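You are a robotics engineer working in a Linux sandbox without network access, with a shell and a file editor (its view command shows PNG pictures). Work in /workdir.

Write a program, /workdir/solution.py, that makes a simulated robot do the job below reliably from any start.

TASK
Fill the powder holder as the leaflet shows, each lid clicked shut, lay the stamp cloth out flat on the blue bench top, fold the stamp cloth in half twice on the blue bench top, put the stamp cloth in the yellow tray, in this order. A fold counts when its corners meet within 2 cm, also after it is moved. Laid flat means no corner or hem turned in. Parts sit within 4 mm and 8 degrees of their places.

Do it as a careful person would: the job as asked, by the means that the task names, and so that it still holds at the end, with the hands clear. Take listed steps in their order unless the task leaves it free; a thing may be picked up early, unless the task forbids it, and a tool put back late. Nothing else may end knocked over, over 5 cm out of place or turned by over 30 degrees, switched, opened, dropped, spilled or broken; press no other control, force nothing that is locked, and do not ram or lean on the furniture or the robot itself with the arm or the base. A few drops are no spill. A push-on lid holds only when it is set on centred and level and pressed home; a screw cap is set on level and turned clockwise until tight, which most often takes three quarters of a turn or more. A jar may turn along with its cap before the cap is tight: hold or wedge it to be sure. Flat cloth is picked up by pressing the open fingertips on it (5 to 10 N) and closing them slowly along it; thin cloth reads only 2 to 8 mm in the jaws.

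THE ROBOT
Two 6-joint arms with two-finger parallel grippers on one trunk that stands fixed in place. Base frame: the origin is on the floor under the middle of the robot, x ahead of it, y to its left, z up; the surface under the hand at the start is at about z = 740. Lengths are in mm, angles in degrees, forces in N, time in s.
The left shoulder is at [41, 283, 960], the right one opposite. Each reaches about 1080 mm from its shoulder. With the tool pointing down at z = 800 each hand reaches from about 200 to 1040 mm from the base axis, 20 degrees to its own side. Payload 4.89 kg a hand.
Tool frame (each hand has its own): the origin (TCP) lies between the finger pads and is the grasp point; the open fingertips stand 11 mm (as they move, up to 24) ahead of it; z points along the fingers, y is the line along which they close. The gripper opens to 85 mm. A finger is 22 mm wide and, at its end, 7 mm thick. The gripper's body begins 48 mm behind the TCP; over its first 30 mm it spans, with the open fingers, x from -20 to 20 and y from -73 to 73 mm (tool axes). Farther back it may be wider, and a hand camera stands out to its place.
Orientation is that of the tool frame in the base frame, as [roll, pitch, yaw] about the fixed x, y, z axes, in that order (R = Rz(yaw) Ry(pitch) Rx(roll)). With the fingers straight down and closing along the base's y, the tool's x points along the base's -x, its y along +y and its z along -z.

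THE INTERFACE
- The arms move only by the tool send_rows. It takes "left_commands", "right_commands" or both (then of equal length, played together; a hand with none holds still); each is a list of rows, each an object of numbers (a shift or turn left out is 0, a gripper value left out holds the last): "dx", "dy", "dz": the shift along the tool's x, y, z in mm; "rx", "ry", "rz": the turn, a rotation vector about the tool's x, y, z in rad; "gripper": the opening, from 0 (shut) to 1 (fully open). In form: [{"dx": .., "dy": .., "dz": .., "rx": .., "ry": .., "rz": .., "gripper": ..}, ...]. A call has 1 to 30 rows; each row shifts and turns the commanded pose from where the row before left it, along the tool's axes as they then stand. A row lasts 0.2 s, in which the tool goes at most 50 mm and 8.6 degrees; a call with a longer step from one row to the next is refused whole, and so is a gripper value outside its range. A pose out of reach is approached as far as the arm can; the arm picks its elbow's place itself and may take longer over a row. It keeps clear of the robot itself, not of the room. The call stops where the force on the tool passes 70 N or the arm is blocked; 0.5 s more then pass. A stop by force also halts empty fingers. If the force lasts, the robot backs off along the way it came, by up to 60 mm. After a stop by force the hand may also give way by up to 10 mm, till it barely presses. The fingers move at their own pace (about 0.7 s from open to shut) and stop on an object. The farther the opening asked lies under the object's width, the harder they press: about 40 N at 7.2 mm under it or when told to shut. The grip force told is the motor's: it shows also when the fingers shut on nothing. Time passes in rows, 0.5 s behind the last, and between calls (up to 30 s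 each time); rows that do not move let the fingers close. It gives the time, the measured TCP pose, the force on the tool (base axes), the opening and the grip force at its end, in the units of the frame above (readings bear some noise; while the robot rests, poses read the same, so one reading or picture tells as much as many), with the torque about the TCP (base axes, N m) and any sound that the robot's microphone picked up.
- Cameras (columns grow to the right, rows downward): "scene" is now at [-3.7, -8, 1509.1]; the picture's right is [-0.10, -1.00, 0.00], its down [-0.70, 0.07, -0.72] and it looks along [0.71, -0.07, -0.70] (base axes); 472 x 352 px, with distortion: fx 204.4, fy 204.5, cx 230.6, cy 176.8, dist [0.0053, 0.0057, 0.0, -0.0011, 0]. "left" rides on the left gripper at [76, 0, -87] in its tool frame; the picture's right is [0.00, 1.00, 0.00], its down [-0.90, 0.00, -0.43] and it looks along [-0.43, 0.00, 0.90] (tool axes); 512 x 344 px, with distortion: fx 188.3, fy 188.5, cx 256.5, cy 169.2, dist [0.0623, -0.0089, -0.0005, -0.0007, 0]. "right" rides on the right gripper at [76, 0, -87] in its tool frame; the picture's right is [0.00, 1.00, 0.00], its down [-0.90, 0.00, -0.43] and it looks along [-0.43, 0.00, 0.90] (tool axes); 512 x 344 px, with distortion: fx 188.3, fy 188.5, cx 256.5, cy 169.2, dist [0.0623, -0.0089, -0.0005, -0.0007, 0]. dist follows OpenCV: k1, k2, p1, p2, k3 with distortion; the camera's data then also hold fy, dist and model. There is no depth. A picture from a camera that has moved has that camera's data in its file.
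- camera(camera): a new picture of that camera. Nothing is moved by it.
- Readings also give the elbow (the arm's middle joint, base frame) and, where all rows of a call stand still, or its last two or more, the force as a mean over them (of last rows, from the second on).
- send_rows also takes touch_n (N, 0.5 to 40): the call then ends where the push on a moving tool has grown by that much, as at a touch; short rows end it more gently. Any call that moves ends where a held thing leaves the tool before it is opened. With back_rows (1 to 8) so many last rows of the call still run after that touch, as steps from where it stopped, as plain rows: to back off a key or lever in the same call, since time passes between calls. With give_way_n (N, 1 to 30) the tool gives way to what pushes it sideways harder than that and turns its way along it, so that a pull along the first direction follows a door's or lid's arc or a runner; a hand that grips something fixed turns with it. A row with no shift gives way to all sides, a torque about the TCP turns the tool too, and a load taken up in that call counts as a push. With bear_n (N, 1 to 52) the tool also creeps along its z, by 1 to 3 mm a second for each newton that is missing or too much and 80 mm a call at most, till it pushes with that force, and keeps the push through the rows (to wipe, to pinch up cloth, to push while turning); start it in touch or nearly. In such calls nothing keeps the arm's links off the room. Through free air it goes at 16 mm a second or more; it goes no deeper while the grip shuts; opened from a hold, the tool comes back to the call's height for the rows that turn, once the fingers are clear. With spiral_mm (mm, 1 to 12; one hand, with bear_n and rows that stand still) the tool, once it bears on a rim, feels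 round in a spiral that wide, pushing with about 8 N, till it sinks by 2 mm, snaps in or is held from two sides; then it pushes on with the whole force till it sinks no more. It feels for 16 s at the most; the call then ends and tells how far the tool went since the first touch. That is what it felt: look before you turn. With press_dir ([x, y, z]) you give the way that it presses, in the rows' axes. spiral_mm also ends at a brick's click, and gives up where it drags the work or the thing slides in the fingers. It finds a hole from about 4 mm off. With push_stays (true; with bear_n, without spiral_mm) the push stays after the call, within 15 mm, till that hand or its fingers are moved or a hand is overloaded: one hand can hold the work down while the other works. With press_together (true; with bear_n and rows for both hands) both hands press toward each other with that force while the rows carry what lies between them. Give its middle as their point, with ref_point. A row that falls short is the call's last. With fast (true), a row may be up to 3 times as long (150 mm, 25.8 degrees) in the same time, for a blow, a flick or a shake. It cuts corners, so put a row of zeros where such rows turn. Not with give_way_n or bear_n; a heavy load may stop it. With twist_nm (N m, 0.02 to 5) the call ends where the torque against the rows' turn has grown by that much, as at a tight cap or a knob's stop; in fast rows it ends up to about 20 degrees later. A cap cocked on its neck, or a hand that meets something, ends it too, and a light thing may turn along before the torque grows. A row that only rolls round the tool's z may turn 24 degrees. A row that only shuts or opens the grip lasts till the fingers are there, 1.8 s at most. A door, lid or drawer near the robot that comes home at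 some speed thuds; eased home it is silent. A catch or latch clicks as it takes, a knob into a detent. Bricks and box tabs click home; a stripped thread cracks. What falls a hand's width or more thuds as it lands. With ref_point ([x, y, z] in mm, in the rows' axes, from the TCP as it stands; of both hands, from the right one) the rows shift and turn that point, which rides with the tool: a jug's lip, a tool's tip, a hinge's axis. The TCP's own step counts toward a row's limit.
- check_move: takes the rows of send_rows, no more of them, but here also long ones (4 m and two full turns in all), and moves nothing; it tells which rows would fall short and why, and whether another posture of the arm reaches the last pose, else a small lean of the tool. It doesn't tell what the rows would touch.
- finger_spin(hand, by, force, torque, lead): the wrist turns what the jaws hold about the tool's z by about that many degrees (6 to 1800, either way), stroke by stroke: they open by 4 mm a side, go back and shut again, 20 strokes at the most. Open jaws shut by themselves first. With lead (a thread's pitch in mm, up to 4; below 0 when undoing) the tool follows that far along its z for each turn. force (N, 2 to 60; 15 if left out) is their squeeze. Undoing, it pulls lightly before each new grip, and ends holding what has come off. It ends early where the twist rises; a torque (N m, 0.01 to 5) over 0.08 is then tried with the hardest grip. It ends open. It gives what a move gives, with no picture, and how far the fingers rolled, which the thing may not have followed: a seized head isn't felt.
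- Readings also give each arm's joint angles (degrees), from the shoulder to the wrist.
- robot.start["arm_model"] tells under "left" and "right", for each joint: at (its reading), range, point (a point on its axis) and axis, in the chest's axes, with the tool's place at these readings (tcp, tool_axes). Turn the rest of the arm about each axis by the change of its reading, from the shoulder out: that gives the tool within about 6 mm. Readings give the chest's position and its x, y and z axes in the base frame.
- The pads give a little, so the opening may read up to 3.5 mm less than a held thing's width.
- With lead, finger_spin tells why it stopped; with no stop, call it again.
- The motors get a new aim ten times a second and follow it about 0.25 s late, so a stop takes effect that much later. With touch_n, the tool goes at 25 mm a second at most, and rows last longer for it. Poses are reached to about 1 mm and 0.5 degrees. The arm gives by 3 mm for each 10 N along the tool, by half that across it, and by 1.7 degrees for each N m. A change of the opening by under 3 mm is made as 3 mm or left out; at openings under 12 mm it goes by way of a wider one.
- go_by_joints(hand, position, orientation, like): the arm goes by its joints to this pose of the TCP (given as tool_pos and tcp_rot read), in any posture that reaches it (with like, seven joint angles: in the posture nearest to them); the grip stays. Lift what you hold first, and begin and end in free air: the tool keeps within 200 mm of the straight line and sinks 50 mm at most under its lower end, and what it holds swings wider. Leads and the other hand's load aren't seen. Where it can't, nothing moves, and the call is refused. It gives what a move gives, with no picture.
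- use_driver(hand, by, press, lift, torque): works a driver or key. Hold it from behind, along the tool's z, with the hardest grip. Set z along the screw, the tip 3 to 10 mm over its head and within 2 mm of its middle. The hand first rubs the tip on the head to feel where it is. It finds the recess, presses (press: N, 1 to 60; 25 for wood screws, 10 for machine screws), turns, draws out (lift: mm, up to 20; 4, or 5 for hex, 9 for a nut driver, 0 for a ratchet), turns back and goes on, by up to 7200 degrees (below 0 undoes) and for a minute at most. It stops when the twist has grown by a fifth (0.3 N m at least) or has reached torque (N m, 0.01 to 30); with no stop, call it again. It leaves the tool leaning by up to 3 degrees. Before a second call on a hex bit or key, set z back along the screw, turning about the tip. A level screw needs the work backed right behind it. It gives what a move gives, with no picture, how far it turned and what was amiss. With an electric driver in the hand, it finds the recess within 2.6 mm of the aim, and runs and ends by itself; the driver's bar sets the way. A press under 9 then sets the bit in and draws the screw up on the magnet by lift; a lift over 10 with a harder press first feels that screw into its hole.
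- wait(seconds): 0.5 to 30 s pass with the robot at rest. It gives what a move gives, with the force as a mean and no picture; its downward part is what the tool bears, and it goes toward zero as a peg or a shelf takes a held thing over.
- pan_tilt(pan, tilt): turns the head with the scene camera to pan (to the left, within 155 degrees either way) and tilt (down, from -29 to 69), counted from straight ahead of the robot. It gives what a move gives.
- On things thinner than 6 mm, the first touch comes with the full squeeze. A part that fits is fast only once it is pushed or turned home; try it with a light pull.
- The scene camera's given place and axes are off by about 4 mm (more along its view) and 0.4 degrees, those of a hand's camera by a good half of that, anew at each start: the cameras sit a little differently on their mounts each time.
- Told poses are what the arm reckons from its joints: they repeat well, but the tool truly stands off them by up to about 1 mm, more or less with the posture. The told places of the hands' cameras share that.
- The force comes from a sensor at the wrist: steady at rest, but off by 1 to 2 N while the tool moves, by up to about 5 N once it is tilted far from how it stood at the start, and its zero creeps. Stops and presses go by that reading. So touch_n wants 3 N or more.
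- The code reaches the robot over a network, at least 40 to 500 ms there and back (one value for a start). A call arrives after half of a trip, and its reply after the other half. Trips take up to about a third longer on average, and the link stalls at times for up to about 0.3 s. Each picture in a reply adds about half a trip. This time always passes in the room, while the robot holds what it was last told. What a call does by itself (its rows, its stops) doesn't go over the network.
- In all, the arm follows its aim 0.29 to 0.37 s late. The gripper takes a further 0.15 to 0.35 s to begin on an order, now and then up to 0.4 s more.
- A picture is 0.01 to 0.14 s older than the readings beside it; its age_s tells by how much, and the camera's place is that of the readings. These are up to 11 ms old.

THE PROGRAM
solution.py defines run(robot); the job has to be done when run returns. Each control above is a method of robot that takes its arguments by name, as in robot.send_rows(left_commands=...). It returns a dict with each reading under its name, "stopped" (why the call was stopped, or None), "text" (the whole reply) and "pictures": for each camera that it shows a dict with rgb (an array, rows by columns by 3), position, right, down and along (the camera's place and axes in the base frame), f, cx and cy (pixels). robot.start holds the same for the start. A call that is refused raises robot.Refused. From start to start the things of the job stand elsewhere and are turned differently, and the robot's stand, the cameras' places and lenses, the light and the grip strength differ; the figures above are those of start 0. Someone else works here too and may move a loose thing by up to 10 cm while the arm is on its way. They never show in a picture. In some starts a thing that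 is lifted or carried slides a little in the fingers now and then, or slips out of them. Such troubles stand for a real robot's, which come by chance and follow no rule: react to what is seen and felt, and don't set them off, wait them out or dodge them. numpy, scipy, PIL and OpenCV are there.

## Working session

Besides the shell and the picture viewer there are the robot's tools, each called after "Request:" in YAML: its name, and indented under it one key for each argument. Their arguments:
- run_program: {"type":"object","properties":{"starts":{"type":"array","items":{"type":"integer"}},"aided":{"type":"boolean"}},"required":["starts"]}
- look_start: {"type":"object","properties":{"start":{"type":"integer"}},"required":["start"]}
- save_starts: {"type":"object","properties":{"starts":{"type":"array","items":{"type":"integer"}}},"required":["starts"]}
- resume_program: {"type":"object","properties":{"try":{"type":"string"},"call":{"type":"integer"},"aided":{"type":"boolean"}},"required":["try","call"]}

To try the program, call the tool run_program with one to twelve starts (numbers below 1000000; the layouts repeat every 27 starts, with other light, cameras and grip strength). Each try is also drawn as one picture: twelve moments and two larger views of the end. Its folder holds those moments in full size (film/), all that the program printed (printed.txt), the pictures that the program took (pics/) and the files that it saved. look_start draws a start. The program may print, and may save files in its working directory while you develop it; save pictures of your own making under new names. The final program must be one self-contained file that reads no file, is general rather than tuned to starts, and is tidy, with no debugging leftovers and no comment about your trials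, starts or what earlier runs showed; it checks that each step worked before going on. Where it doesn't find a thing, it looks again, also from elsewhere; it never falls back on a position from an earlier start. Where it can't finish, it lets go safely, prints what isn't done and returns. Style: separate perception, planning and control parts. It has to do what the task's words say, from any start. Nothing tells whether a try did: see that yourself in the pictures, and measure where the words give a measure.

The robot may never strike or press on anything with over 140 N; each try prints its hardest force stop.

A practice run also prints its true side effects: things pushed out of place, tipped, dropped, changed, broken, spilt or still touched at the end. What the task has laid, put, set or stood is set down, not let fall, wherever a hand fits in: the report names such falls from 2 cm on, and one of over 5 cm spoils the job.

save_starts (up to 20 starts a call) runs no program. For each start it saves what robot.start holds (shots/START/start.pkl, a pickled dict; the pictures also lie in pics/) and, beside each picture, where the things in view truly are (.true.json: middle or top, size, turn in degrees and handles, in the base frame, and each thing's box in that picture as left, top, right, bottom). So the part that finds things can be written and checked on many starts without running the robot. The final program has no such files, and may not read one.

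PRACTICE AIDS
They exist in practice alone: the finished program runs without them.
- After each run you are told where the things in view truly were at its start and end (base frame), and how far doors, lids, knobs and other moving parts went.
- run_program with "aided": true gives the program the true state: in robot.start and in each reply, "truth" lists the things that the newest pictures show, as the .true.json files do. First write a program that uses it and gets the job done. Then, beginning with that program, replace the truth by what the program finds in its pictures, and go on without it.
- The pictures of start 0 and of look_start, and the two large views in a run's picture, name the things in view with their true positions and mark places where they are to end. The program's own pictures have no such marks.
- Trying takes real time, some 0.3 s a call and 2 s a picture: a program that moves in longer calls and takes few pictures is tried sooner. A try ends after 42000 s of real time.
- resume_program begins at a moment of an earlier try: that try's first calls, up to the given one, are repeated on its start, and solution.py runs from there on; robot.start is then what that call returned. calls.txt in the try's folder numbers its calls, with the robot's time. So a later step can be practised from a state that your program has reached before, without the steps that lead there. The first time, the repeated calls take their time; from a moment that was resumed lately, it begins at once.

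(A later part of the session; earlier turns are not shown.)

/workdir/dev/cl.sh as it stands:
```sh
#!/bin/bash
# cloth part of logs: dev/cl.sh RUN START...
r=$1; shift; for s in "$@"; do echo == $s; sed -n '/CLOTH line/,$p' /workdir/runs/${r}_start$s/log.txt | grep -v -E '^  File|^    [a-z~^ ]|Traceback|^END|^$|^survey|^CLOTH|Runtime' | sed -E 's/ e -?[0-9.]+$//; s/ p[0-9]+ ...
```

```bash
cd /workdir && python3 tmp/folds.py 025 | cut -c1-160; python3 tmp/sm.py 025 | cut -c1-150; for s in 654 655 656 657 658 659 660 661 662 663 664; do dev/cl.sh 025 $s | grep -E "^==|entry|take 65 \[[0-9.]+\] |TROUBLE|!|ledge" | cut -c1-110 | tr '\n' ' '; dev/cl.sh 025 $s | grep -E "^L" | tail -2 | sed -E 's/\|.* o0/o0/' | tr '\n' ' '; echo; done
```

```text
fold 1
025 654 [297, 245] w 246 244 z0 [-6  1] [1 1] D(x,out,z) [[-1, -2, 10], [2, 4, 5]] farmove [[12, 0], [3, 1]] [10.  7.]
025 655 [294, 246] w 288 290 z0 [11 -2] [7 5] D(x,out,z) [[-3, 0, 1], [-2, 3, 10]] farmove [[7, -1], [2, 0]] [ 3. 11.]
025 655 [294, 239] w 290 291 z0 [-7 -3] [ 1 11] D(x,out,z) [[-5, 0, 10], [-13, -2, 10]] farmove [[2, -1], [11, -1]] [11. 17.]
025 656 [295, 244] w 289 292 z0 [16 -4] [3 6] D(x,out,z) [[6, 2, 1], [15, -8, 8]] farmove [[0, -1], [-1, -3]] [ 6. 19.]
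025 657 [294, 244] w 295 294 z0 [-1 -7] [3 1] D(x,out,z) [[5, 3, 8], [23, -4, 2]] farmove [[-1, -2], [-3, -3]] [10. 23.]
025 657 [296, 245] w 244 240 z0 [0 2] [1 1] D(x,out,z) [[2, 5, 5], [-1, 0, 6]] farmove [[8, -2], [6, -1]] [7. 6.]
025 658 [294, 247] w 243 242 z0 [  4 -12] [4 1] D(x,out,z) [[2, 4, 5], [-8, -8, 13]] farmove [[3, -3], [21, 0]] [ 7. 17.]
025 659 [296, 247] w 290 295 z0 [ 4 -8] [2 1] D(x,out,z) [[1, -3, 6], [2, 5, 4]] farmove [[1, 0], [5, 1]] [7. 7.]
025 660 [298, 246] w 246 243 z0 [ 0 -7] [2 2] D(x,out,z) [[-5, 6, 7], [2, -4, 1]] farmove [[5, 1], [4, 1]] [10.  5.]
025 661 [297, 247] w 245 245 z0 [1 8] [10  1] D(x,out,z) [[-3, -2, 2], [-1, -1, 2]] farmove [[3, 1], [2, 0]] [4. 2.]
025 662 [291, 243] w 294 292 z0 [ 0 -5] [2 1] D(x,out,z) [[0, -4, 9], [-4, 3, 9]] farmove [[1, 0], [7, 2]] [10. 10.]
025 663 [294, 244] w 293 295 z0 [2 0] [3 1] D(x,out,z) [[-4, -4, 3], [-1, 4, 4]] farmove [[2, 0], [8, 2]] [6. 6.]
025 663 [293, 246] w 289 293 z0 [10 -1] [1 5] D(x,out,z) [[-1, -1, 2], [6, 3, 8]] farmove [[4, -1], [2, 0]] [ 2. 10.]
025 664 [295, 246] w 241 246 z0 [ 1 -2] [1 4] D(x,out,z) [[0, -2, 1], [2, 1, 2]] farmove [[3, -1], [1, 0]] [2. 3.]
025 665 [294, 248] w 244 243 z0 [-1 -2] [3 1] D(x,out,z) [[-2, 2, 9], [4, -2, 4]] farmove [[0, 1], [2, 1]] [9. 6.]
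025 665 [294, 243] w 293 296 z0 [-1 -1] [7 2] D(x,out,z) [[-7, 2, 4], [-4, 1, 2]] farmove [[2, -1], [1, 1]] [8. 5.]
025 665 [295, 243] w 246 243 z0 [-1  3] [7 9] D(x,out,z) [[-6, 2, 2], [0, 1, 2]] farmove [[7, 0], [2, -1]] [7. 2.]
fold 2
025 654 [244, 147] side 1.0 [[4.0, 2.0, 1.0], [16.0, 0.0, 0.0], [13.0, 2.0, 5.0]] max 16.0 [148, 123, 152, 125] 3 [204,176,12,11,2.4] [203,75,12,10,2.4]
025 655 [271, 110] side 1.0 [[5.0, -1.0, 6.0], [-3.0, 6.0, 10.0], [-6.0, 11.0, 12.0]] max 17.0 [150, 133, 147, 123] 7 [231,56,13,-10,2.7] [236,-15,12,-11,2.7]
025 655 [289, 122] side 1.0 [[0.0, -10.0, 7.0], [-1.0, -3.0, 5.0], [-8.0, 0.0, 9.0]] max 13.0 [150, 126, 153, 125] 6 [252,62,10,-11,2.7] [252,-14,9,-11,2.3]
025 656 [299, 124] side 1.0 [[-6.0, 17.0, 0.0], [0.0, 17.0, 9.0], [-9.0, 17.0, 8.0]] max 21.0 [154, 126, 151, 125] 6 [248,71,10,0,2.4] [259,-5,10,0,2.4]
025 657 [302, 129] side 1.0 [[-1.0, 23.0, 0.0], [19.0, 23.0, 0.0], [10.0, 21.0, 6.0]] max 30.0 [152, 130, 154, 123] 11 [254,53,13,-10,3.0] [255,-23,13,-10,3.0]
025 657 [243, 149] side 1.0 [[-1.0, -1.0, 4.0], [5.0, 2.0, 6.0], [-7.0, 0.0, 14.0]] max 16.0 [150, 128, 150, 125] 5 [205,61,11,-20,2.2] [201,-40,10,-20,2.2]
025 658 [245, 148] side 1.0 [[-6.0, -7.0, 12.0], [-2.0, -2.0, 16.0], [-6.0, -4.0, 15.0]] max 17.0 [148, 126, 150, 123] 4 [199,66,9,-20,2.4] [196,-35,11,-20,11.2
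025 659 [288, 125] side 1.0 [[4.0, 1.0, 5.0], [4.0, 1.0, 7.0], [0.0, 3.0, 9.0]] max 9.0 [151, 124, 152, 124] 4 [250,43,11,0,2.4] [249,-35,11,0,2.4]
025 660 [241, 147] side 1.0 [[-3.0, 2.0, 2.0], [6.0, -3.0, 4.0], [-4.0, 2.0, 10.0]] max 13.0 [152, 127, 150, 123] 8 [207,62,10,-21,2.8] [201,-39,10,-20,2.4]
025 661 [242, 148] side 1.0 [[0.0, -1.0, 2.0], [6.0, -6.0, 2.0], [6.0, -3.0, 3.0]] max 9.0 [150, 122, 151, 124] 5 [200,64,9,-20,2.3] [195,-39,10,-20,11.8]
025 662 [298, 122] side 1.0 [[4.0, -4.0, 1.0], [8.0, -4.0, 2.0], [8.0, -3.0, 6.0]] max 10.0 [150, 123, 152, 125] 3 [250,57,10,-10,2.3] [248,-20,10,-10,2.3]
025 663 [303, 128] side 1.0 [[5.0, 15.0, 6.0], [7.0, 13.0, 11.0], [6.0, 22.0, 17.0]] max 28.0 [152, 124, 144, 128] 14 [245,27,8,-11,2.3] [235,-33,9,-10,2.3]
025 663 [292, 121] side 1.0 [[3.0, 6.0, 4.0], [14.0, 2.0, 13.0], [13.0, 6.0, 17.0]] max 22.0 [154, 125, 151, 126] 4 [263,42,12,-11,2.3] [256,-33,11,-10,2.3]
025 664 [245, 148] side 1.0 [[1.0, 1.0, 2.0], [-1.0, 0.0, 7.0], [-2.0, 0.0, 9.0]] max 9.0 [148, 122, 151, 124] 4 [206,68,11,-20,2.6] [201,-32,10,-21,2.6]
025 665 [243, 148] side 1.0 [[-2.0, 4.0, 1.0], [-6.0, 2.0, 3.0], [-18.0, 4.0, 10.0]] max 21.0 [148, 124, 152, 123] 4 [195,68,9,-21,2.4] [194,-34,11,-20,2.4]
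025 665 [293, 122] side 1.0 [[1.0, -4.0, 2.0], [-4.0, -8.0, 3.0], [-6.0, -3.0, 4.0]] max 9.0 [147, 126, 150, 126] 6 [246,47,10,-11,2.4] [238,-29,9,-10,2.4]
025 665 [244, 146] side 1.0 [[0.0, 1.0, 2.0], [-4.0, -5.0, 4.0], [-8.0, 1.0, 9.0]] max 12.0 [149, 122, 152, 124] 3 [199,63,10,-21,2.8] [190,-39,10,-21,2.4]
stage 0

stage 1
655 L09 h3.6 [234,247]->[241,247] z [1,1,5,9]->[1,1,5,9] mv [0,2,0,10] [294,248,289,244] g6
655 L17 h3.6 [236,246]->[241,246] z [1,5,7,13]->[1,5,7,11] mv [0,0,0,9] [296,244,292,243] g5
655 L28 h3.6 [244,245]->[244,246] z [11,1,1,1]->[12,1,1,1] mv [1,0,0,2] [295,242,294,248] g5
656 L03 h3.6 [239,245]->[243,245] z [3,16,5,6]->[3,17,5,6] mv [0,7,0,0] [293,245,296,245] g4
657 L23 h3.6 [239,245]->[241,245] z [1,1,1,3]->[1,1,1,3] mv [0,4,4,4] [297,246,294,244] g6
659 L03 h3.6 [245,247]->[245,247] z [2,10,1,1]->[2,-4,1,1] mv [42,42,40,40] [294,243,295,243] g6
661 L04 h3.6 [245,245]->[245,245] z [1,10,1,8]->[1,10,1,8] mv [0,0,0,0] [295,243,298,247] g7
662 L03 h3.6 [238,247]->[240,247] z [2,1,6,1]->[2,1,7,1] mv [0,2,0,0] [290,242,295,246] g6
663 L03 h3.6 [244,247]->[244,247] z [3,3,1,1]->[3,2,1,1] mv [0,0,0,0] [293,245,296,247] g6
stage 2

== 654   entry 98 len 103 124 [8,-0,0] [8,0,28]   take 65 [4.8] [3] L08 t712 0.255 [149,124,149,124] g3 o0.26 h19 d [14,4,12,6,9,16] L09 t749 0.240 [141,117,145,126] g5 o0.26 h26 d [11,5,9,7,6,14] 
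== 655    ! 484.4 stopped in row 15 (left hand): the held thing left the tool; the commanded pose is now the measured    ! 894.2 stopped in row 7 (right hand): the held thing left the tool; the commanded pose is now the measured    ! 1155.2 stopped in row 6 (left hand): the held thing left the tool; the commanded pose is now the measured   entry 97 len 129 149 [7,-0,0] [7,-0,18]   take 65 [4.6] [-1] L34 t1375 0.259 [148,126,151,125] g6 o0.27 h22 d [12,7,9,11,5,13] L35 t1408 0.253 [147,129,149,121] g8 o0.27 h32 d [15,5,9,9,11,12] 
== 656   entry -11 len 131 152 [-101,-0,30] [-101,-0,18]   take 65 [4] [2] L09 t635 0.260 [152,124,152,124] g6 o0.26 h21 d [8,10,17,19,8,18] L10 t672 0.249 [149,120,151,120] g5 o0.27 h27 d [8,7,10,12,6,10] 
== 657   ledge 10   entry -20 len 105 126 [-110,-0,15] [-110,-0,28]   take 65 [4.4] [2] L29 t1214 0.259 [149,128,151,124] g5 o0.26 h15 d [15,14,6,4,7,11] L30 t1248 0.243 [142,124,147,120] g5 o0.27 h19 d [13,12,4,7,8,13] 
== 658   ledge 8   entry 60 len 100 123 [-30,-0,0] [-30,-0,28]   take 65 [6] [0] L16 t896 0.252 [148,123,150,123] g3 o0.26 h17 d [16,5,7,14,16,4] L17 t932 0.238 [143,121,143,119] g4 o0.26 h20 d [14,4,14,16,13,12] 
== 659   entry 67 len 130 150 [-23,-0,0] [-23,-0,18]   take 65 [4] [4] L10 t692 0.257 [151,125,149,123] g4 o0.26 h14 d [4,2,6,9,6,7] L11 t725 0.242 [147,118,148,119] g5 o0.27 h18 d [5,1,7,9,6,7] 
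== 660   ledge 9   entry 79 len 102 125 [-11,-0,0] [-11,0,28]   take 65 [4.4] [-1]   ledge 8 L10 t676 0.260 [151,126,150,124] g7 o0.26 h21 d [11,13,10,4,7,8] L11 t706 0.239 [145,121,143,119] g5 o0.26 h23 d [9,9,5,5,10,8] 
== 661   entry 13 len 100 123 [-77,-0,15] [-77,0,28]   take 65 [4.6] [0] L10 t718 0.255 [150,121,151,125] g4 o0.27 h16 d [6,3,8,2,9,5] L11 t754 0.238 [146,118,143,119] g5 o0.26 h22 d [6,3,5,5,10,1] 
== 662   entry -4 len 127 150 [-94,-0,0] [-94,0,28]   take 65 [3.9] [-2] L09 t774 0.257 [150,125,150,124] g4 o0.26 h14 d [3,3,5,9,5,8] L10 t808 0.242 [147,119,147,120] g3 o0.26 h19 d [3,2,5,7,4,7] 
== 663    ! 718.4 stopped in row 3 (left hand): the held thing left the tool; the commanded pose is now the measured    entry 105 len 129 150 [15,-0,0] [15,-0,18]   take 65 [4.3] [7] L23 t1127 0.259 [150,125,150,126] g4 o0.27 h18 d [7,17,5,13,13,16] L24 t1162 0.244 [146,120,152,117] g5 o0.26 h26 d [6,15,5,9,8,14] 
== 664   entry 86 len 102 122 [-4,-0,0] [-4,0,28]    TROUBLE ('the fingers have no good hold of the cloth',)  pic 61   ledge 8   entry 86 len 102 123 [-4,-0,0] [-4,0,28]   take 65 [4.3] [-1]   ledge 8 L13 t754 0.252 [150,123,148,123] g4 o0.26 h17 d [10,2,5,3,9,7] L14 t784 0.241 [148,122,144,119] g6 o0.26 h27 d [16,6,7,7,14,10] 
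```

```bash
cd /workdir && wc -l src/*.py && cat src/g_cloth.py
```

```text
  166 src/a_geometry.py
   88 src/b_view.py
  208 src/c1_parts_sight.py
  128 src/c2_cloth_sight.py
   63 src/c3_world.py
   64 src/d1_space.py
  210 src/d2_parts_plan.py
  192 src/d3_cloth_plan.py
  121 src/e_body.py
  229 src/f_holder.py
  331 src/g_cloth.py
   70 src/h_main.py
 1870 total


# ======================================================================================
# Control: the cloth. It is slid about under pressing fingertips, and taken by its faces
# where it stands out over the bench's front edge; only an untidy cloth is pinched.
# ======================================================================================

SHEET_OVERHANG = 20.0  # a single layer would droop if it stood out farther
PACK_OVERHANG = 27.0
DROOP = 3.0  # what stands out looks this much shorter from above
EDGE_GAP = 4.0
LAYER = 1.15
FOLD_TRIMS = (5.5, -1.0)  # a single hem that is let go falls short; a doubled one falls farther
SWEEP_HEIGHT = 3.6
LAST_PITCHES = (-20, -10, 0, 10, 20, 30)


class ClothWork:
    """Lays the cloth flat, folds it twice and puts it in the tray."""

    def __init__(self, body, world):
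        self.body, self.world = body, world
        self.line = plan_line(world, self.blocks())
        self.near = world.heap.centre
        self.folds = None  # None until the cloth has lain flat
        self.open_sides = []  # the bearing of each fold's open side
        self.doubts = np.zeros(4)  # how unlikely it is that the FAR, LEFT, NEAR or RIGHT side is a whole hem
        self.attempts = self.hem_lays = 0
        self.smoothed = False
        self.chance = np.random.default_rng(0)

    def blocks(self):
        world = self.world
        return [block for block in world.blocks() if block not in (world.heap, world.tray)] + walls_of(world.tray)

    def view_from_above(self, place):
        hand = 'left' if place[1] > -70 else 'right'
        pose = np.array([max(place[0] - 10, self.world.front + 85), place[1], 1040, 0, 0, 0])
        self.body.go_alone(hand, drawn_in(hand, pose), self.blocks(), OPEN)
        return self.body.look(hand)

    def look(self):
        """Looks down on the cloth, following it until it shows whole."""
        world = self.world
        for _ in range(4):
            view = self.view_from_above(self.near)
            cloth = Cloth.seen_in(view, self.near, BENCH_Z + (7 if world.tray.gap(self.near) < 0 else 2))
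            if cloth is None:
                survey(self.body, world, ['cloth'])
                self.near = world.heap.centre if world.heap else self.near
                continue
            edge = find_front(view, world.front - EDGE_ROUNDING)
            world.front = world.front if edge is None else edge + EDGE_ROUNDING
            moved, self.near = np.linalg.norm(cloth.centre - self.near), cloth.centre
            if cloth.whole or moved < 25:
                return cloth
        raise Trouble('the cloth is not to be seen')

    def layers(self, hand):
        return round(self.body.width(hand) / LAYER)

    def touch_down(self, poses, opening):
        """Brings the fingertips to just over the bench, from where they bear down."""
        goals = {hand: self.body.parked(hand) for hand in HANDS} | {h: shifted(pose, dz=75) for h, pose in poses.items()}
        self.body.travel(goals, self.blocks(), opening, 835)
        self.body.go({h: [shifted(pose, dz=z) for z in (45, 22, 11, 6)] for h, pose in poses.items()}, step=32)

    def rise(self, hands):
        self.body.go({hand: [drawn_in(hand, shifted(self.body.pose(hand), dz=z)) for z in (12, 24, 40, 80)] for hand in hands})

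    def shove(self, cloth, point, goal, turn=0.0):
        """Slides and turns the whole cloth under one hand so that `point` comes to `goal`."""
        inside = np.array([self.world.front + 48, -np.inf])
        end = np.maximum(goal + turned(np.maximum(cloth.centre, inside) - point, turn), inside)
        opening = 70 if cloth.spread > 0.4 else 50
        plan = plan_shove(point + turned(end - goal, -turn), end, turn, opening, self.blocks())
        if plan is None:
            raise Trouble('the cloth is out of reach')
        hand, poses = plan
        self.touch_down({hand: poses[0]}, opening)
        self.body.grip([hand], before=3, bear_n=5)
        self.body.go({hand: self.body.pose(hand) + poses[1] - poses[0]}, step=10, swing=7, bear_n=5)
        self.rise([hand])
        self.near = goal + turned(cloth.centre - point, turn)
        self.open_sides = [way + turn for way in self.open_sides]

    def smooth(self, cloth):
        """Sweeps a fingertip out over each corner that stands up, which lays it down; gives the cloth as it then is."""
        self.smoothed, corners = True, cloth.corners[cloth.gaps > 5.5]
        for corner in corners:
            way = unit(corner - cloth.centre)
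            plan = plan_shove(corner - 40 * way, corner + 4 * way, 0, 0, self.blocks())
            if plan is not None:
                hand, poses = plan
                self.touch_down({hand: poses[0]}, 0)
                self.body.go({hand: [shifted(pose, dz=SWEEP_HEIGHT) for pose in poses]}, step=10)
                self.rise([hand])
        return self.look() if len(corners) else cloth

    def tow(self, cloth, ends):
        """Draws a single layer by the ends of a hem until that stands out over the edge; tells whether it could."""
        body = self.body
        goal = np.array([self.world.front - SHEET_OVERHANG, np.clip(ends[:, 1].mean(), self.line - 50, self.line + 50)])
        plan = plan_tow(ends, goal, self.blocks())
        if plan is None:
            return False
        self.touch_down(plan[0], 0)
        body.grip(HANDS, before=3, bear_n=4)
        starts = {hand: body.pose(hand) for hand in HANDS}
        goals = {hand: shifted(pose, dz=starts[hand][2] - pose[2]) for hand, pose in plan[1].items()}
        body.go(swing(starts, goals, 4), step=8, swing=5, bear_n=4)
        self.rise(HANDS)
        self.near = goal + [np.linalg.norm(cloth.centre - ends.mean(0)), 0]
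        return True

    def offer(self, cloth, side):
        """Slides that side squarely over the front edge; gives its ends and those of the opposite side, left first."""
        edge = self.world.front - (PACK_OVERHANG if self.folds else SHEET_OVERHANG)
        near = cloth.side(side)
        for tolerance in (6, 7.5, 9):
            if self.folds or not self.tow(cloth, near):
                self.shove(cloth, near.mean(0), np.array([edge, self.line]), wrap(-90 - bearing(near[1] - near[0])))
            cloth = self.look()
            near, far = cloth.hanging_side(self.folds > 0)
            if np.abs(near[:, 0] - DROOP - edge).max() < tolerance:
                return near, far
        raise Trouble('the cloth does not slide to the edge')

    def take(self, places, splay=0.0, height=2.0, yaws=FACE_YAW, layers=range(1, 20)):
        """Grips the overhanging cloth by its faces at these y; gives the fingertips' points and their pitch."""
        body = self.body
        tips = {hand: np.array([self.world.front - EDGE_GAP, y, BENCH_Z + height]) for hand, y in places.items()}

        def way_in(hand, pitch):
            steps = ((70, 130, 20), (60, 60, pitch - 15), (48, 8, pitch), (24, 0, pitch), (6, 0, pitch), (0, 0, pitch))
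            return np.array([tip_pose(tips[hand] + [-x, 0, z], p, yaws[hand], splay) for x, z, p in steps])

        pitch = first_reachable(tips, (65, 58, 50), way_in)
        goals = {hand: way_in(hand, pitch)[0] if hand in tips else body.parked(hand) for hand in HANDS}
        opening = 46 + 2 * height
        body.travel(goals, self.blocks(), opening)
        body.go({hand: way_in(hand, pitch)[1:] for hand in tips}, step=40, swing=12)
        body.grip(tips, 0)
        if not all(self.layers(hand) in layers for hand in tips):
            body.grip(tips, 25, 0)
        if not all(self.layers(hand) in layers for hand in tips):
            body.grip(tips, opening)
            body.go({hand: [shifted(body.pose(hand), dx=-45, dz=z) for z in (0, 125)] for hand in tips})
            raise Trouble('the fingers have no good hold of the cloth')
        return tips, pitch

    def let_go(self, hands, play=14):
        """Opens a little and draws the fingers off the hem, which then falls flat."""
        self.body.grip(hands, play + max(map(self.body.width, hands)))
        poses = {hand: self.body.pose(hand) for hand in hands}
        way = unit(sum(-axes_of(pose)[:, 2] for pose in poses.values()))
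        self.body.go({hand: [drawn_in(hand, shifted(pose, *way * back)) for back in (12, 24, 36, 90)]
                      for hand, pose in poses.items()})

    def trail(self, yaws, span, length):
        """Lifts the cloth till it hangs by that length, and lays it down by drawing it in over the front edge."""
        body, front, far, hands = self.body, self.world.front, length + 8, list(yaws)

        def poses(hand, steps, pitch):
            y = self.line + SIDE[hand] * span / 2
            return np.array([tip_pose([front + x, y, BENCH_Z + z], pitch, yaws[hand]) for x, z in steps])

        def move(*steps, **options):
            pitch = first_reachable(hands, (0, 10, 20, 30, 40), lambda hand, pitch: poses(hand, steps, pitch))
            arrived = body.go({hand: poses(hand, steps, pitch) for hand in hands}, **options)
            return arrived and all(self.layers(hand) for hand in hands)

        top, over_edge = max(length, 250) + 50, False
        if len(hands) == 1:
            body.go({hand: drawn_in(hand, shifted(body.pose(hand), dz=200)) for hand in hands}, step=30)
            move((45, 410), step=30)
        else:
            body.go(swing({h: body.pose(h) for h in HANDS}, {h: poses(h, [(45, 150)], 0)[0] for h in HANDS}), step=30)
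            if move((45, top), step=35):
                span = min(span + 100, CLOTH_SIZE[0])
                move((45, top), step=4, touch_n=4)
                span = body.pose('left')[1] - body.pose('right')[1] - 6
                over_edge = move((-35, top - 15), (-35, 80), step=35)
        for _ in range(2):
            if move(*([(40, 45)] if over_edge else [(45, top), (110, top / 2)]), step=35):
                break
        for _ in range(2):
            if move((far - 22, 25), (far, 8), step=24):
                break
        self.near, self.smoothed = np.array([front + 25 + length / 2, self.line]), False

    def lay_by_pinch(self, pinches, opening):
        """Pinches the cloth and lays it out from there; tells whether any of the pinches was within reach."""
        body = self.body
        pinches = [pinch._replace(cost=pinch.cost + self.chance.uniform(0, 6 * self.attempts - 6)) for pinch in pinches]
        plan = plan_lift(pinches, opening, self.world.front, self.blocks())
        if plan is None:
            return False
        pinch, poses = plan
        self.touch_down(poses, opening)
        closing = [{'dx': 0.1 * (-1) ** k, 'gripper': width / OPEN}
                   for k, width in enumerate(np.arange(opening - 5, 13, -5))]
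        body.send(dict.fromkeys(poses, [{'dz': 0.0}] * 4 + closing + [{'gripper': 0.0}, {'dz': 0.0}]), bear_n=7)
        holding = all(self.layers(hand) for hand in poses)
        if holding:
            turn, span = lift_of(pinch)
            body.go({hand: [shifted(body.pose(hand), dz=z) for z in (15, 35, 60)] for hand in poses})
            self.trail({hand: pose[3] + turn for hand, pose in poses.items()}, span, pinch.length)
            self.doubts, self.hem_lays = np.array([25.0, 0, -12, 0]), 0
        body.grip(poses, opening, before=3, bear_n=5)
        if holding:
            body.go({hand: wiped(hand, body.pose(hand), opening) for hand in poses}, step=6, bear_n=5)
        self.rise(poses)
        return True

    def lay_by_hem(self, cloth, ends):
        """Takes a hem that faces the robot by its faces, and lays the cloth out from it; tells whether it could."""
        length = length_from(ends)
        if not self.tow(cloth, ends):
            return False
        self.hem_lays += 1
        self.doubts = np.array([25.0, 0, 22 * self.hem_lays - 12, 0])
        ends = self.look().overhang(self.world.front)
        if ends is None or ends[0, 1] - ends[1, 1] < 170:
            return True
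        tips, pitch = self.take({hand: end[1] - 17 * SIDE[hand] for hand, end in zip(HANDS, ends)})
        self.doubts[[LEFT, RIGHT]] = [10 * min(self.body.width(hand), 3) - 20 for hand in HANDS]
        self.body.go({hand: [tip_pose(tips[hand] + [x, 0, z], share * pitch, FACE_YAW[hand])
                             for x, z, share in ((0, 25, 0.9), (20, 100, 0.4))] for hand in HANDS}, step=30)
        self.trail(FACE_YAW, tips['left'][1] - tips['right'][1], length - SHEET_OVERHANG - 1)
        self.let_go(HANDS)
        return True

    def spread_out(self, cloth):
        """Does the most promising thing toward a flat cloth."""
        if self.open_sides:
            self.doubts = np.where(np.arange(4) == quarter(self.open_sides[0]), -25.0, 25.0)
        way = heading(self.open_sides or [self.chance.uniform(0, 360)]).sum(0)
        self.attempts += 1
        opening = self.chance.choice([36, 44, 52]) if self.attempts > 3 else 44
        hem = best_hem(cloth, self.doubts + self.chance.uniform(0, 2 * self.attempts, 4) - self.attempts)
        if cloth.overhang(self.world.front) is not None:
            return self.shove(cloth, cloth.centre, cloth.centre + [45, 0])
        if cloth.spread < 0.28 or self.attempts % 9 == 0 or self.world.tray.gap(cloth.centre) < 0:
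            point, done = cloth.centre, self.lay_by_pinch(corner_pinches(cloth, way, opening), opening)
        elif hem is None:
            point, done = cloth.centre, self.lay_by_pinch(heap_pinches(cloth, self.doubts, opening), opening)
        else:
            facing, first, last = hem
            ends = cloth.outline[[first, last]]
            point, done = ends.mean(0), (facing == NEAR and not self.open_sides and self.lay_by_hem(cloth, ends)
                                         or self.lay_by_pinch(hem_pinches(cloth, first, last, opening), opening))
        if done:
            self.open_sides = []
        else:
            self.bring_near(cloth, point)

    def bring_near(self, cloth, point):
        """Slides a point of the cloth to where both hands reach it, or turns the cloth if it is there already."""
        shift = np.array([self.world.front + 25 - cloth.outline[:, 0].min(), np.clip(self.line - point[1], -170, 170)])
        self.shove(cloth, cloth.centre, cloth.centre + shift, 0 if np.linalg.norm(shift) > 30 else 50)

    def fold(self, cloth, side):
        """Carries that side of the cloth over to the opposite one."""
        near, far = self.offer(cloth, side)
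        splay = np.clip((190 - (near[0, 1] - near[1, 1])) / 5, 0, 14)
        insets = {hand: 28 if self.folds and SIDE[hand] * heading(self.open_sides[0])[1] < 0 else 18 for hand in HANDS}
        tips, pitch = self.take({hand: end[1] - insets[hand] * SIDE[hand] for hand, end in zip(HANDS, near)}, splay)
        trim = [FOLD_TRIMS[self.folds], 0]
        carries = {hand: at_height(end + (tips[hand][:2] - start) * [-1, 1] + trim, BENCH_Z + 10) - tips[hand]
                   for hand, start, end in zip(HANDS, near, far)}

        def path(hand, last_pitch):
            points = tips[hand] + FOLD_WAY[:, :1] * carries[hand] + FOLD_WAY[:, 1:] * carries[hand][0] * UP
            pitches = np.interp(FOLD_WAY[:, 0], [0, 0.45, 0.9], [pitch, max(last_pitch, 0), last_pitch])
            return np.array([tip_pose(p, a, FACE_YAW[hand], splay) for p, a in zip(points, pitches)])

        last_pitch = first_reachable(HANDS, LAST_PITCHES, path)
        self.open_sides.append(0.0)
        self.body.go({hand: path(hand, last_pitch) for hand in HANDS}, step=18)
        self.let_go(HANDS)
        self.near = (3 * far + near).mean(0) / 4

    def sight_tray(self):
        tray = find_tray([self.view_from_above(self.world.tray.centre)], self.world.grid)
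        if tray is None or tray.half.min() < 92:
            raise Trouble('the tray is not where it was')
        self.world.tray = tray

    def stow(self, cloth):
        """Takes the folded cloth by its crease and draws it into the tray, so that its corners trail flat."""
        body, hand = self.body, 'right'
        self.sight_tray()
        near, far = self.offer(cloth, cloth.side_facing(-heading(self.open_sides[1])))
        length = far[:, 0].mean() - self.world.front + EDGE_GAP
        plan = plan_stow(self.world.tray, length, (far - near)[:, 0].mean(), self.blocks())
        if plan is None:
            raise Trouble('the tray is out of reach')
        place = near[:, 1].mean() + self.chance.uniform(-5, 5)
        tips, pitch = self.take({hand: place}, height=6, yaws={hand: STOW_YAW}, layers=range(3, 6))
        lift = [tip_pose(tips[hand] + length * np.array([x, 0, z]), pitch * (1 - x), STOW_YAW)
                for x, z in ((0.05, 0.2), (0.35, 0.55), (0.75, 0.95), (0.85, 1.6))]
        turn, poses = plan
        if body.go({hand: lift}, step=18) and body.go({hand: poses[0]}, step=22):
            body.go({hand: traced(poses, 3)[1:]}, step=12)
        self.let_go([hand], 20)
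        self.near, self.open_sides = self.world.tray.centre, [way + turn for way in self.open_sides]

    def advance(self):
        """Looks how far the cloth has come and takes the next step; tells whether it lies folded in the tray."""
        cloth = self.look()
        if cloth.is_spread() and cloth.outline[:, 0].min() > self.world.front - 6 and not self.smoothed:
            cloth = self.smooth(cloth)
        in_tray = self.world.tray.gap(cloth.outline) < 0
        if cloth.is_flat() and (self.folds == 0 or cloth.outline[:, 0].min() > self.world.front - 6):
            self.folds, self.open_sides, self.attempts, self.hem_lays = 0, [], 0, 0
            self.fold(cloth, cloth.side_facing([-1, 0]))
        elif self.folds in (0, 1) and self.open_sides and cloth.is_folded(1):
            self.folds, self.open_sides = 1, self.open_sides[:1]
            self.fold(cloth, cloth.side_facing([-1, 0.5], (1, 3)))
        elif self.folds and len(self.open_sides) == 2 and cloth.is_folded(2) and in_tray.all() == in_tray.any():
            self.folds = 2
            if in_tray.all():
                return True
            self.stow(cloth)
        elif cloth.is_flat():
            self.shove(cloth, cloth.centre, cloth.centre + [self.world.front + 8 - cloth.outline[:, 0].min(), 0])
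        else:
            self.folds = None
            self.spread_out(cloth)
        return False
```

```bash
cd /workdir && cat src/d3_cloth_plan.py src/h_main.py
```

```text
# ======================================================================================
# Planning: the cloth.
# ======================================================================================

# `closings` are the bearings along which the fingers close; `length` is how far the cloth will hang down from them.
Pinch = collections.namedtuple('Pinch', 'cost hands points closings swerves length')
FAR, LEFT, NEAR, RIGHT = range(4)
FACE_YAW = {hand: -90.0 * SIDE[hand] for hand in HANDS}
STOW_YAW = -90.0
# The way of a hem that is folded over, in shares of its length: low, so that it never pulls on what lies.
FOLD_WAY = np.array([[0, 0.05], [0.04, 0.1], [0.12, 0.18], [0.22, 0.27], [0.32, 0.34], [0.42, 0.38], [0.52, 0.37],
                     [0.62, 0.32], [0.72, 0.25], [0.82, 0.17], [0.91, 0.09], [0.97, 0.035], [1, 0]])


def plan_line(world, blocks):
    """The y at which there is most room to lay the cloth out."""
    lines = CLOTH_LINE + np.arange(-90, 130, 10)
    area = plan_grid((world.front, -165), (world.front + CLOTH_SIZE[0] + 20, 166), 15.0).reshape(-1, 2)
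    room = [min(block.gap(area + [0, line]).min() for block in blocks) for line in lines]
    return lines[np.argmax(np.minimum(room, 15) - 0.15 * np.abs(lines - CLOTH_LINE))]


def length_from(ends):
    """How far the cloth extends from the hem between these ends."""
    return CLOTH_SIZE[int(np.linalg.norm(ends[1] - ends[0]) > CLOTH_SIZE.mean())]


def quarter(degrees):
    """Which of FAR, LEFT, NEAR and RIGHT lies that way."""
    return round(degrees / 90) % 4


def best_hem(cloth, doubts):
    """The likeliest whole hem, given how doubtful each quarter is, as (quarter, first, last); or None."""
    rated = []
    for flaw, first, last in cloth.hems():
        facing = quarter(bearing(cloth.outline[last] - cloth.outline[first]) - 90)
        rated.append((flaw + doubts[facing], facing, first, last))
    return min(rated)[1:] if rated and min(rated)[0] < 24 else None


def walls_of(tray):
    return [Block(tray.at(side * (tray.half - 3)), tray.top, np.where(side, 3, tray.half), tray.turn)
            for side in np.array([[1, 0], [0, 1], [-1, 0], [0, -1]])]


def hem_pinches(cloth, first, last, opening):
    """Pinches at a hem's ends. They close across it, as closing along it would have to stretch it."""
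    ends = cloth.outline[[first, last]]
    angles = np.clip([cloth.wedge(index, 55)[0] for index in (first, last)], 60, 92)
    sides = bearing(ends[1] - ends[0]) + np.array([angles[0], 180 - angles[1]])
    points = ends + heading(sides) * (opening / 2 + 10) + heading(sides + [-90, 90]) * 13
    return [Pinch(cost, HANDS, points[::way], sides[::way], (0, 15, -15), length_from(ends) - opening - 8)
            for cost, way in ((0, -1), (40, 1))]


def heap_pinches(cloth, doubts, opening):
    """Pinches at pairs of a crumpled cloth's points that may be the ends of a hem."""
    pinches = []
    for (first, first_flaw), (second, second_flaw) in itertools.permutations(cloth.points(), 2):
        ends = cloth.outline[[first, second]]
        across = (cloth.outline - ends[0]) @ left_of(unit(ends[1] - ends[0]))
        inward = np.array([cloth.wedge(index, 32)[1] for index in (first, second)])
        if 120 < np.linalg.norm(ends[1] - ends[0]) < 310:
            cost = 0.6 * (first_flaw + second_flaw + min(across.max(), -across.min()))
            cost += doubts[quarter(bearing(ends.mean(0) - cloth.centre))]
            pinches.append(Pinch(cost, HANDS, ends + inward * (opening / 2 + 2), bearing(inward) + 90,
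                                 (0, 20, -20, 40, -40, 65, -65, 90), CLOTH_SIZE[1] - 20))
    return sorted(pinches, key=lambda pinch: pinch.cost)[:16]


def corner_pinches(cloth, way, opening):
    """Pinches for one hand at the cloth's points, those that lie farthest that way first."""
    indices = [index for index, _ in cloth.points()] or cloth.ends
    return [Pinch((cloth.centre - cloth.outline[index]) @ way, [hand], [cloth.outline[index] + inward * (opening / 2 + 6)],
                  [bearing(inward) + 90], (0, 20, -20, 45, -45, 90), CLOTH_SIZE[0])
            for index in indices for inward in cloth.wedge(index, 32)[1:] for hand in HANDS]


def lift_of(pinch):
    """How far the hands turn when they lift the pinch, and how far apart they then are."""
    if len(pinch.hands) == 1:
        return 0.0, 150.0
    across = pinch.points[0] - pinch.points[1]
    return wrap(90 - bearing(across)), np.clip(np.linalg.norm(across) - 10, 150, 260)


def pinch_poses(hand, point, closings, turn, opening, blocks):
    """Poses with the fingertips on the bench at that point, from which the hand can turn that far, with costs."""
    number, flip, lean = (a.ravel() for a in np.meshgrid(range(len(closings)), (-90, 90), (0, 10, -10, 20, -20, 30, -30)))
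    lowest = np.stack([11.0 * np.sign(lean), 0 * lean, np.full(lean.shape, tip_ahead(opening))], -1)
    poses = unwound(hand, pose_with(lowest, at_height(point, BENCH_Z), closings[number] + flip, lean))
    stretch, roll = arm_posture(hand, shifted(poses, dz=75))[:2]
    good = within_reach(hand, poses, 3) & within_reach(hand, shifted(poses, dz=75), 3)
    good &= np.all([clearance(hand, poses, width, blocks) > 2 for width in (opening + 6, opening / 2, 0)], 0)
    good &= np.abs(poses[:, 3] + turn + 15 * SIDE[hand]) < 150
    costs = np.abs(lean) + 0.4 * np.abs(closings[number] - closings[0]) + 0.04 * np.abs(roll) + 0.2 * (stretch - 780).clip(0)
    order = [k for k in np.argsort(costs) if good[k]][:12]
    return poses[order], costs[order]


def plan_lift(pinches, opening, front, blocks):
    """The best of the pinches that the hands can make, and their poses; or None."""
    plans = []
    for pinch in pinches:
        turn, span = lift_of(pinch)
        poses, costs = zip(*(pinch_poses(hand, point, closing + np.array(pinch.swerves), turn, opening, blocks)
                             for hand, point, closing in zip(pinch.hands, pinch.points, pinch.closings)))
        if not all(map(len, poses)) or abs(turn) > 120 or min(x for x, _ in pinch.points) < front + 6:
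            continue
        total = costs[0]
        if len(poses) == 2:
            pairs = poses[0][:, None], poses[1][None]
            lifted = (p * np.eye(6)[3] + [front, SIDE[hand] * span / 2, TRAVEL_Z, turn, 0, 0] for hand, p in zip(HANDS, pairs))
            apart = np.minimum(hands_apart(*pairs, opening=60) - 5, hands_apart(*lifted, opening=0))
            total = costs[0][:, None] + costs[1] + 0.5 * np.maximum(50 - apart, 0) + 1e4 * (apart < 12)
        best = np.unravel_index(total.argmin(), total.shape)
        plans.append((pinch.cost + 0.3 * total[best] + 0.25 * abs(turn), pinch,
                      {hand: options[k] for hand, options, k in zip(pinch.hands, poses, best)}))
    best = min(plans, key=lambda plan: plan[0], default=[np.inf])
    return best[1:] if best[0] < 1e3 else None


def plan_tow(ends, goal, blocks):
    """The hands' first and last poses for drawing a hem square to `goal` by its ends; None if they cannot."""
    turn, span = wrap(-90 - bearing(ends[1] - ends[0])), np.linalg.norm(ends[1] - ends[0])
    places = np.array([[46, span / 2 - 28], [46, 28 - span / 2]])
    starts, goals = ({hand: np.array([*place, BENCH_Z + tip_ahead(0), yaw, 0, 0]) for hand, place in zip(HANDS, pair)}
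                     for pair, yaw in ((ends.mean(0) + turned(places, -turn), -turn), (goal + places, 0)))
    free = all(within_reach(hand, shifted(starts[hand], dz=75))
               and clearance(hand, traced([starts[hand], goals[hand]]), 0, blocks).min() > 4 for hand in HANDS)
    return (starts, goals) if free else None


def swing(starts, ends, count=8):
    """Paths on which both hands turn about the point between them, drawn back as far as their reach demands."""
    shares = np.linspace(0, 1, count + 1)[1:, None]
    paths = {hand: starts[hand] + (unwound(hand, ends[hand]) - starts[hand]) * shares for hand in HANDS}
    middle = (paths['left'] + paths['right'])[:, :2] / 2
    first, last = ((poses['left'] - poses['right'])[:2] / 2 for poses in (starts, ends))
    half = turned(first, wrap(bearing(last) - bearing(first)) * shares[:, 0])
    half *= 1 + (np.linalg.norm(last) / np.linalg.norm(first) - 1) * shares
    backs = np.arange(0, 120, 5)[:, None, None] * np.eye(6)[0]
    paths = {hand: np.hstack([middle + SIDE[hand] * half, paths[hand][:, 2:]]) - backs for hand in HANDS}
    least = np.all([within_reach(hand, paths[hand]) for hand in HANDS], 0).argmax(0)
    return {hand: paths[hand][least, np.arange(count)] for hand in HANDS}


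def wiped(hand, pose, opening):
    """Where fingers that have opened on the cloth go to draw out the pleat that they leave."""
    way = unit(axes_of(pose)[:2, 1])
    return shifted(pose, *(way * np.sign(way @ [1, SIDE[hand]]) * opening / 2 + [2, 6 * SIDE[hand]]))


def plan_shove(press, end, turn, opening, blocks):
    """A hand and its two poses for sliding the cloth by a point that it presses on; None if there are none."""
    plans = []
    for hand, offset, lean in itertools.product(HANDS, (0, 45, -45, 90, -90), (0, 15, -15, 30, -30)):
        yaws = offset - 15 * SIDE[hand] + np.array([-turn, turn]) / 2
        poses = pose_with([11.0 * np.sign(lean), 0, tip_ahead(opening)], at_height([press, end], BENCH_Z), yaws, lean)
        path = traced([shifted(poses[0], dz=75), *poses, shifted(poses[1], dz=80)])
        if within_reach(hand, path, 3).all() and clearance(hand, path, opening, blocks).min() > 4:
            plans.append((arm_posture(hand, path)[0].max() + abs(offset) + 10 * abs(lean), hand, poses))
    return min(plans, key=lambda plan: plan[0])[1:] if plans else None


def plan_stow(tray, length, depth, blocks):
    """The bearing of a wall of the tray, and poses that draw a folded cloth in over it; None if there are none.

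    The cloth is `depth` long, and `length` of it hangs from the right hand. The rim keeps its layers together.
    """
    wall, rim = tray.half.mean(), tray.top - BENCH_Z
    steps = [(wall + 48, length + 70), (wall + 48, length + 7), (wall - 10, length + 5),
             (wall - 0.6 * length, rim + 0.55 * length), (wall - length, rim + 0.1 * length), (depth / 2 - length - 4, 16)]
    turns = sorted(tray.turn % 90 + np.array([-90, 0, 90]), key=lambda turn: abs(turn - 65))[:2]
    for last_pitch, first_pitch, lean, turn in itertools.product((28, 18, 8, 0), (0, 15, 30), (0, -8, 8), turns):
        pitches = np.interp(range(6), [2, 5], [first_pitch, last_pitch])
        poses = np.array([tip_pose(at_height(tray.centre + heading(turn) * x, BENCH_Z + z), pitch, STOW_YAW, lean, turn)
                          for (x, z), pitch in zip(steps, pitches)])
        hem = tray.centre + turned(plan_grid((wall + 48, -75), (wall + 70, 76), 15.0), turn)
        if (within_reach('right', poses, 6).all() and clearance('right', traced(poses), 24, blocks).min() > 2
                and min(block.gap(hem).min() for block in blocks) > 5):
            return turn, poses
    return None


def first_reachable(hands, options, poses_of, spare=8.0):
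    """The first option whose poses, given by poses_of(hand, option), these hands can all reach."""
    return next((option for option in options if all(within_reach(hand, poses_of(hand, option), spare).all()
                                                     for hand in hands)), options[-1])


# ======================================================================================
# The job.
# ======================================================================================

class Job:
    """Takes the steps in their order, and looks over the bench anew whenever one of them goes wrong."""

    def __init__(self, robot):
        self.body, self.world = Body(robot), World()
        self.missing = THINGS
        self.cloth_steps = ['lay the cloth flat', 'fold it', 'fold it again', 'put it in the tray']

    def find(self, needed):
        """Makes sure that it is known where these things are."""
        if set(needed) & set(self.missing):
            self.body.clear_hands()
            self.missing = survey(self.body, self.world, needed)
        absent = [name for name in needed if name in self.missing]
        if absent:
            raise Trouble(f'the {absent[0]} is not to be found')

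    def persist(self, step, needed, tries):
        """Repeats a step that needs these things until it tells that its work is done; tells whether it was."""
        for _ in range(tries):
            try:
                self.find(needed)
                if step():
                    return True
            except Trouble as trouble:
                print(f'Looking again, as {trouble}.')
                self.missing = THINGS
        return False

    def parts_left(self):
        return [part for part in PARTS if part not in self.world.placed or part in self.world.unshut]

    def fill_holder(self):
        """Fills the holder and slides it out of the cloth's way; tells whether it is full."""
        world, work = self.world, HolderWork(self.body, self.world)
        self.persist(lambda: True, THINGS, 2)
        self.persist(lambda: work.slide(filling_cost(world), 0.7), ['holder'], 8)
        for part in PARTS * 2:
            if [left for left in self.parts_left() if left.hole == part.hole][:1] == [part]:
                self.persist(lambda: work.advance(part), ['holder', part.name], 7)
        if not self.parts_left():
            self.persist(lambda: work.slide(parking_cost(world), 0.2), ['holder'], 8)
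        return not self.parts_left()

    def put_cloth_away(self):
        if self.persist(lambda: True, ['cloth', 'tray'], 3):
            work = ClothWork(self.body, self.world)
            done = self.persist(work.advance, ['cloth'], 90)
            del self.cloth_steps[:4 if done else 0 if work.folds is None else work.folds + 1]

    def finish(self):
        undone = [f'{"shut" if part in LIDS else "put in"} the {part.name}' for part in self.parts_left()] + self.cloth_steps
        print(f'Not done: {", ".join(undone)}.' if undone else 'The job is done.')
        with contextlib.suppress(Trouble):
            self.body.clear_hands()


def run(robot):
    job = Job(robot)
    try:
        if job.fill_holder():
            job.put_cloth_away()
    finally:
        job.finish()
```

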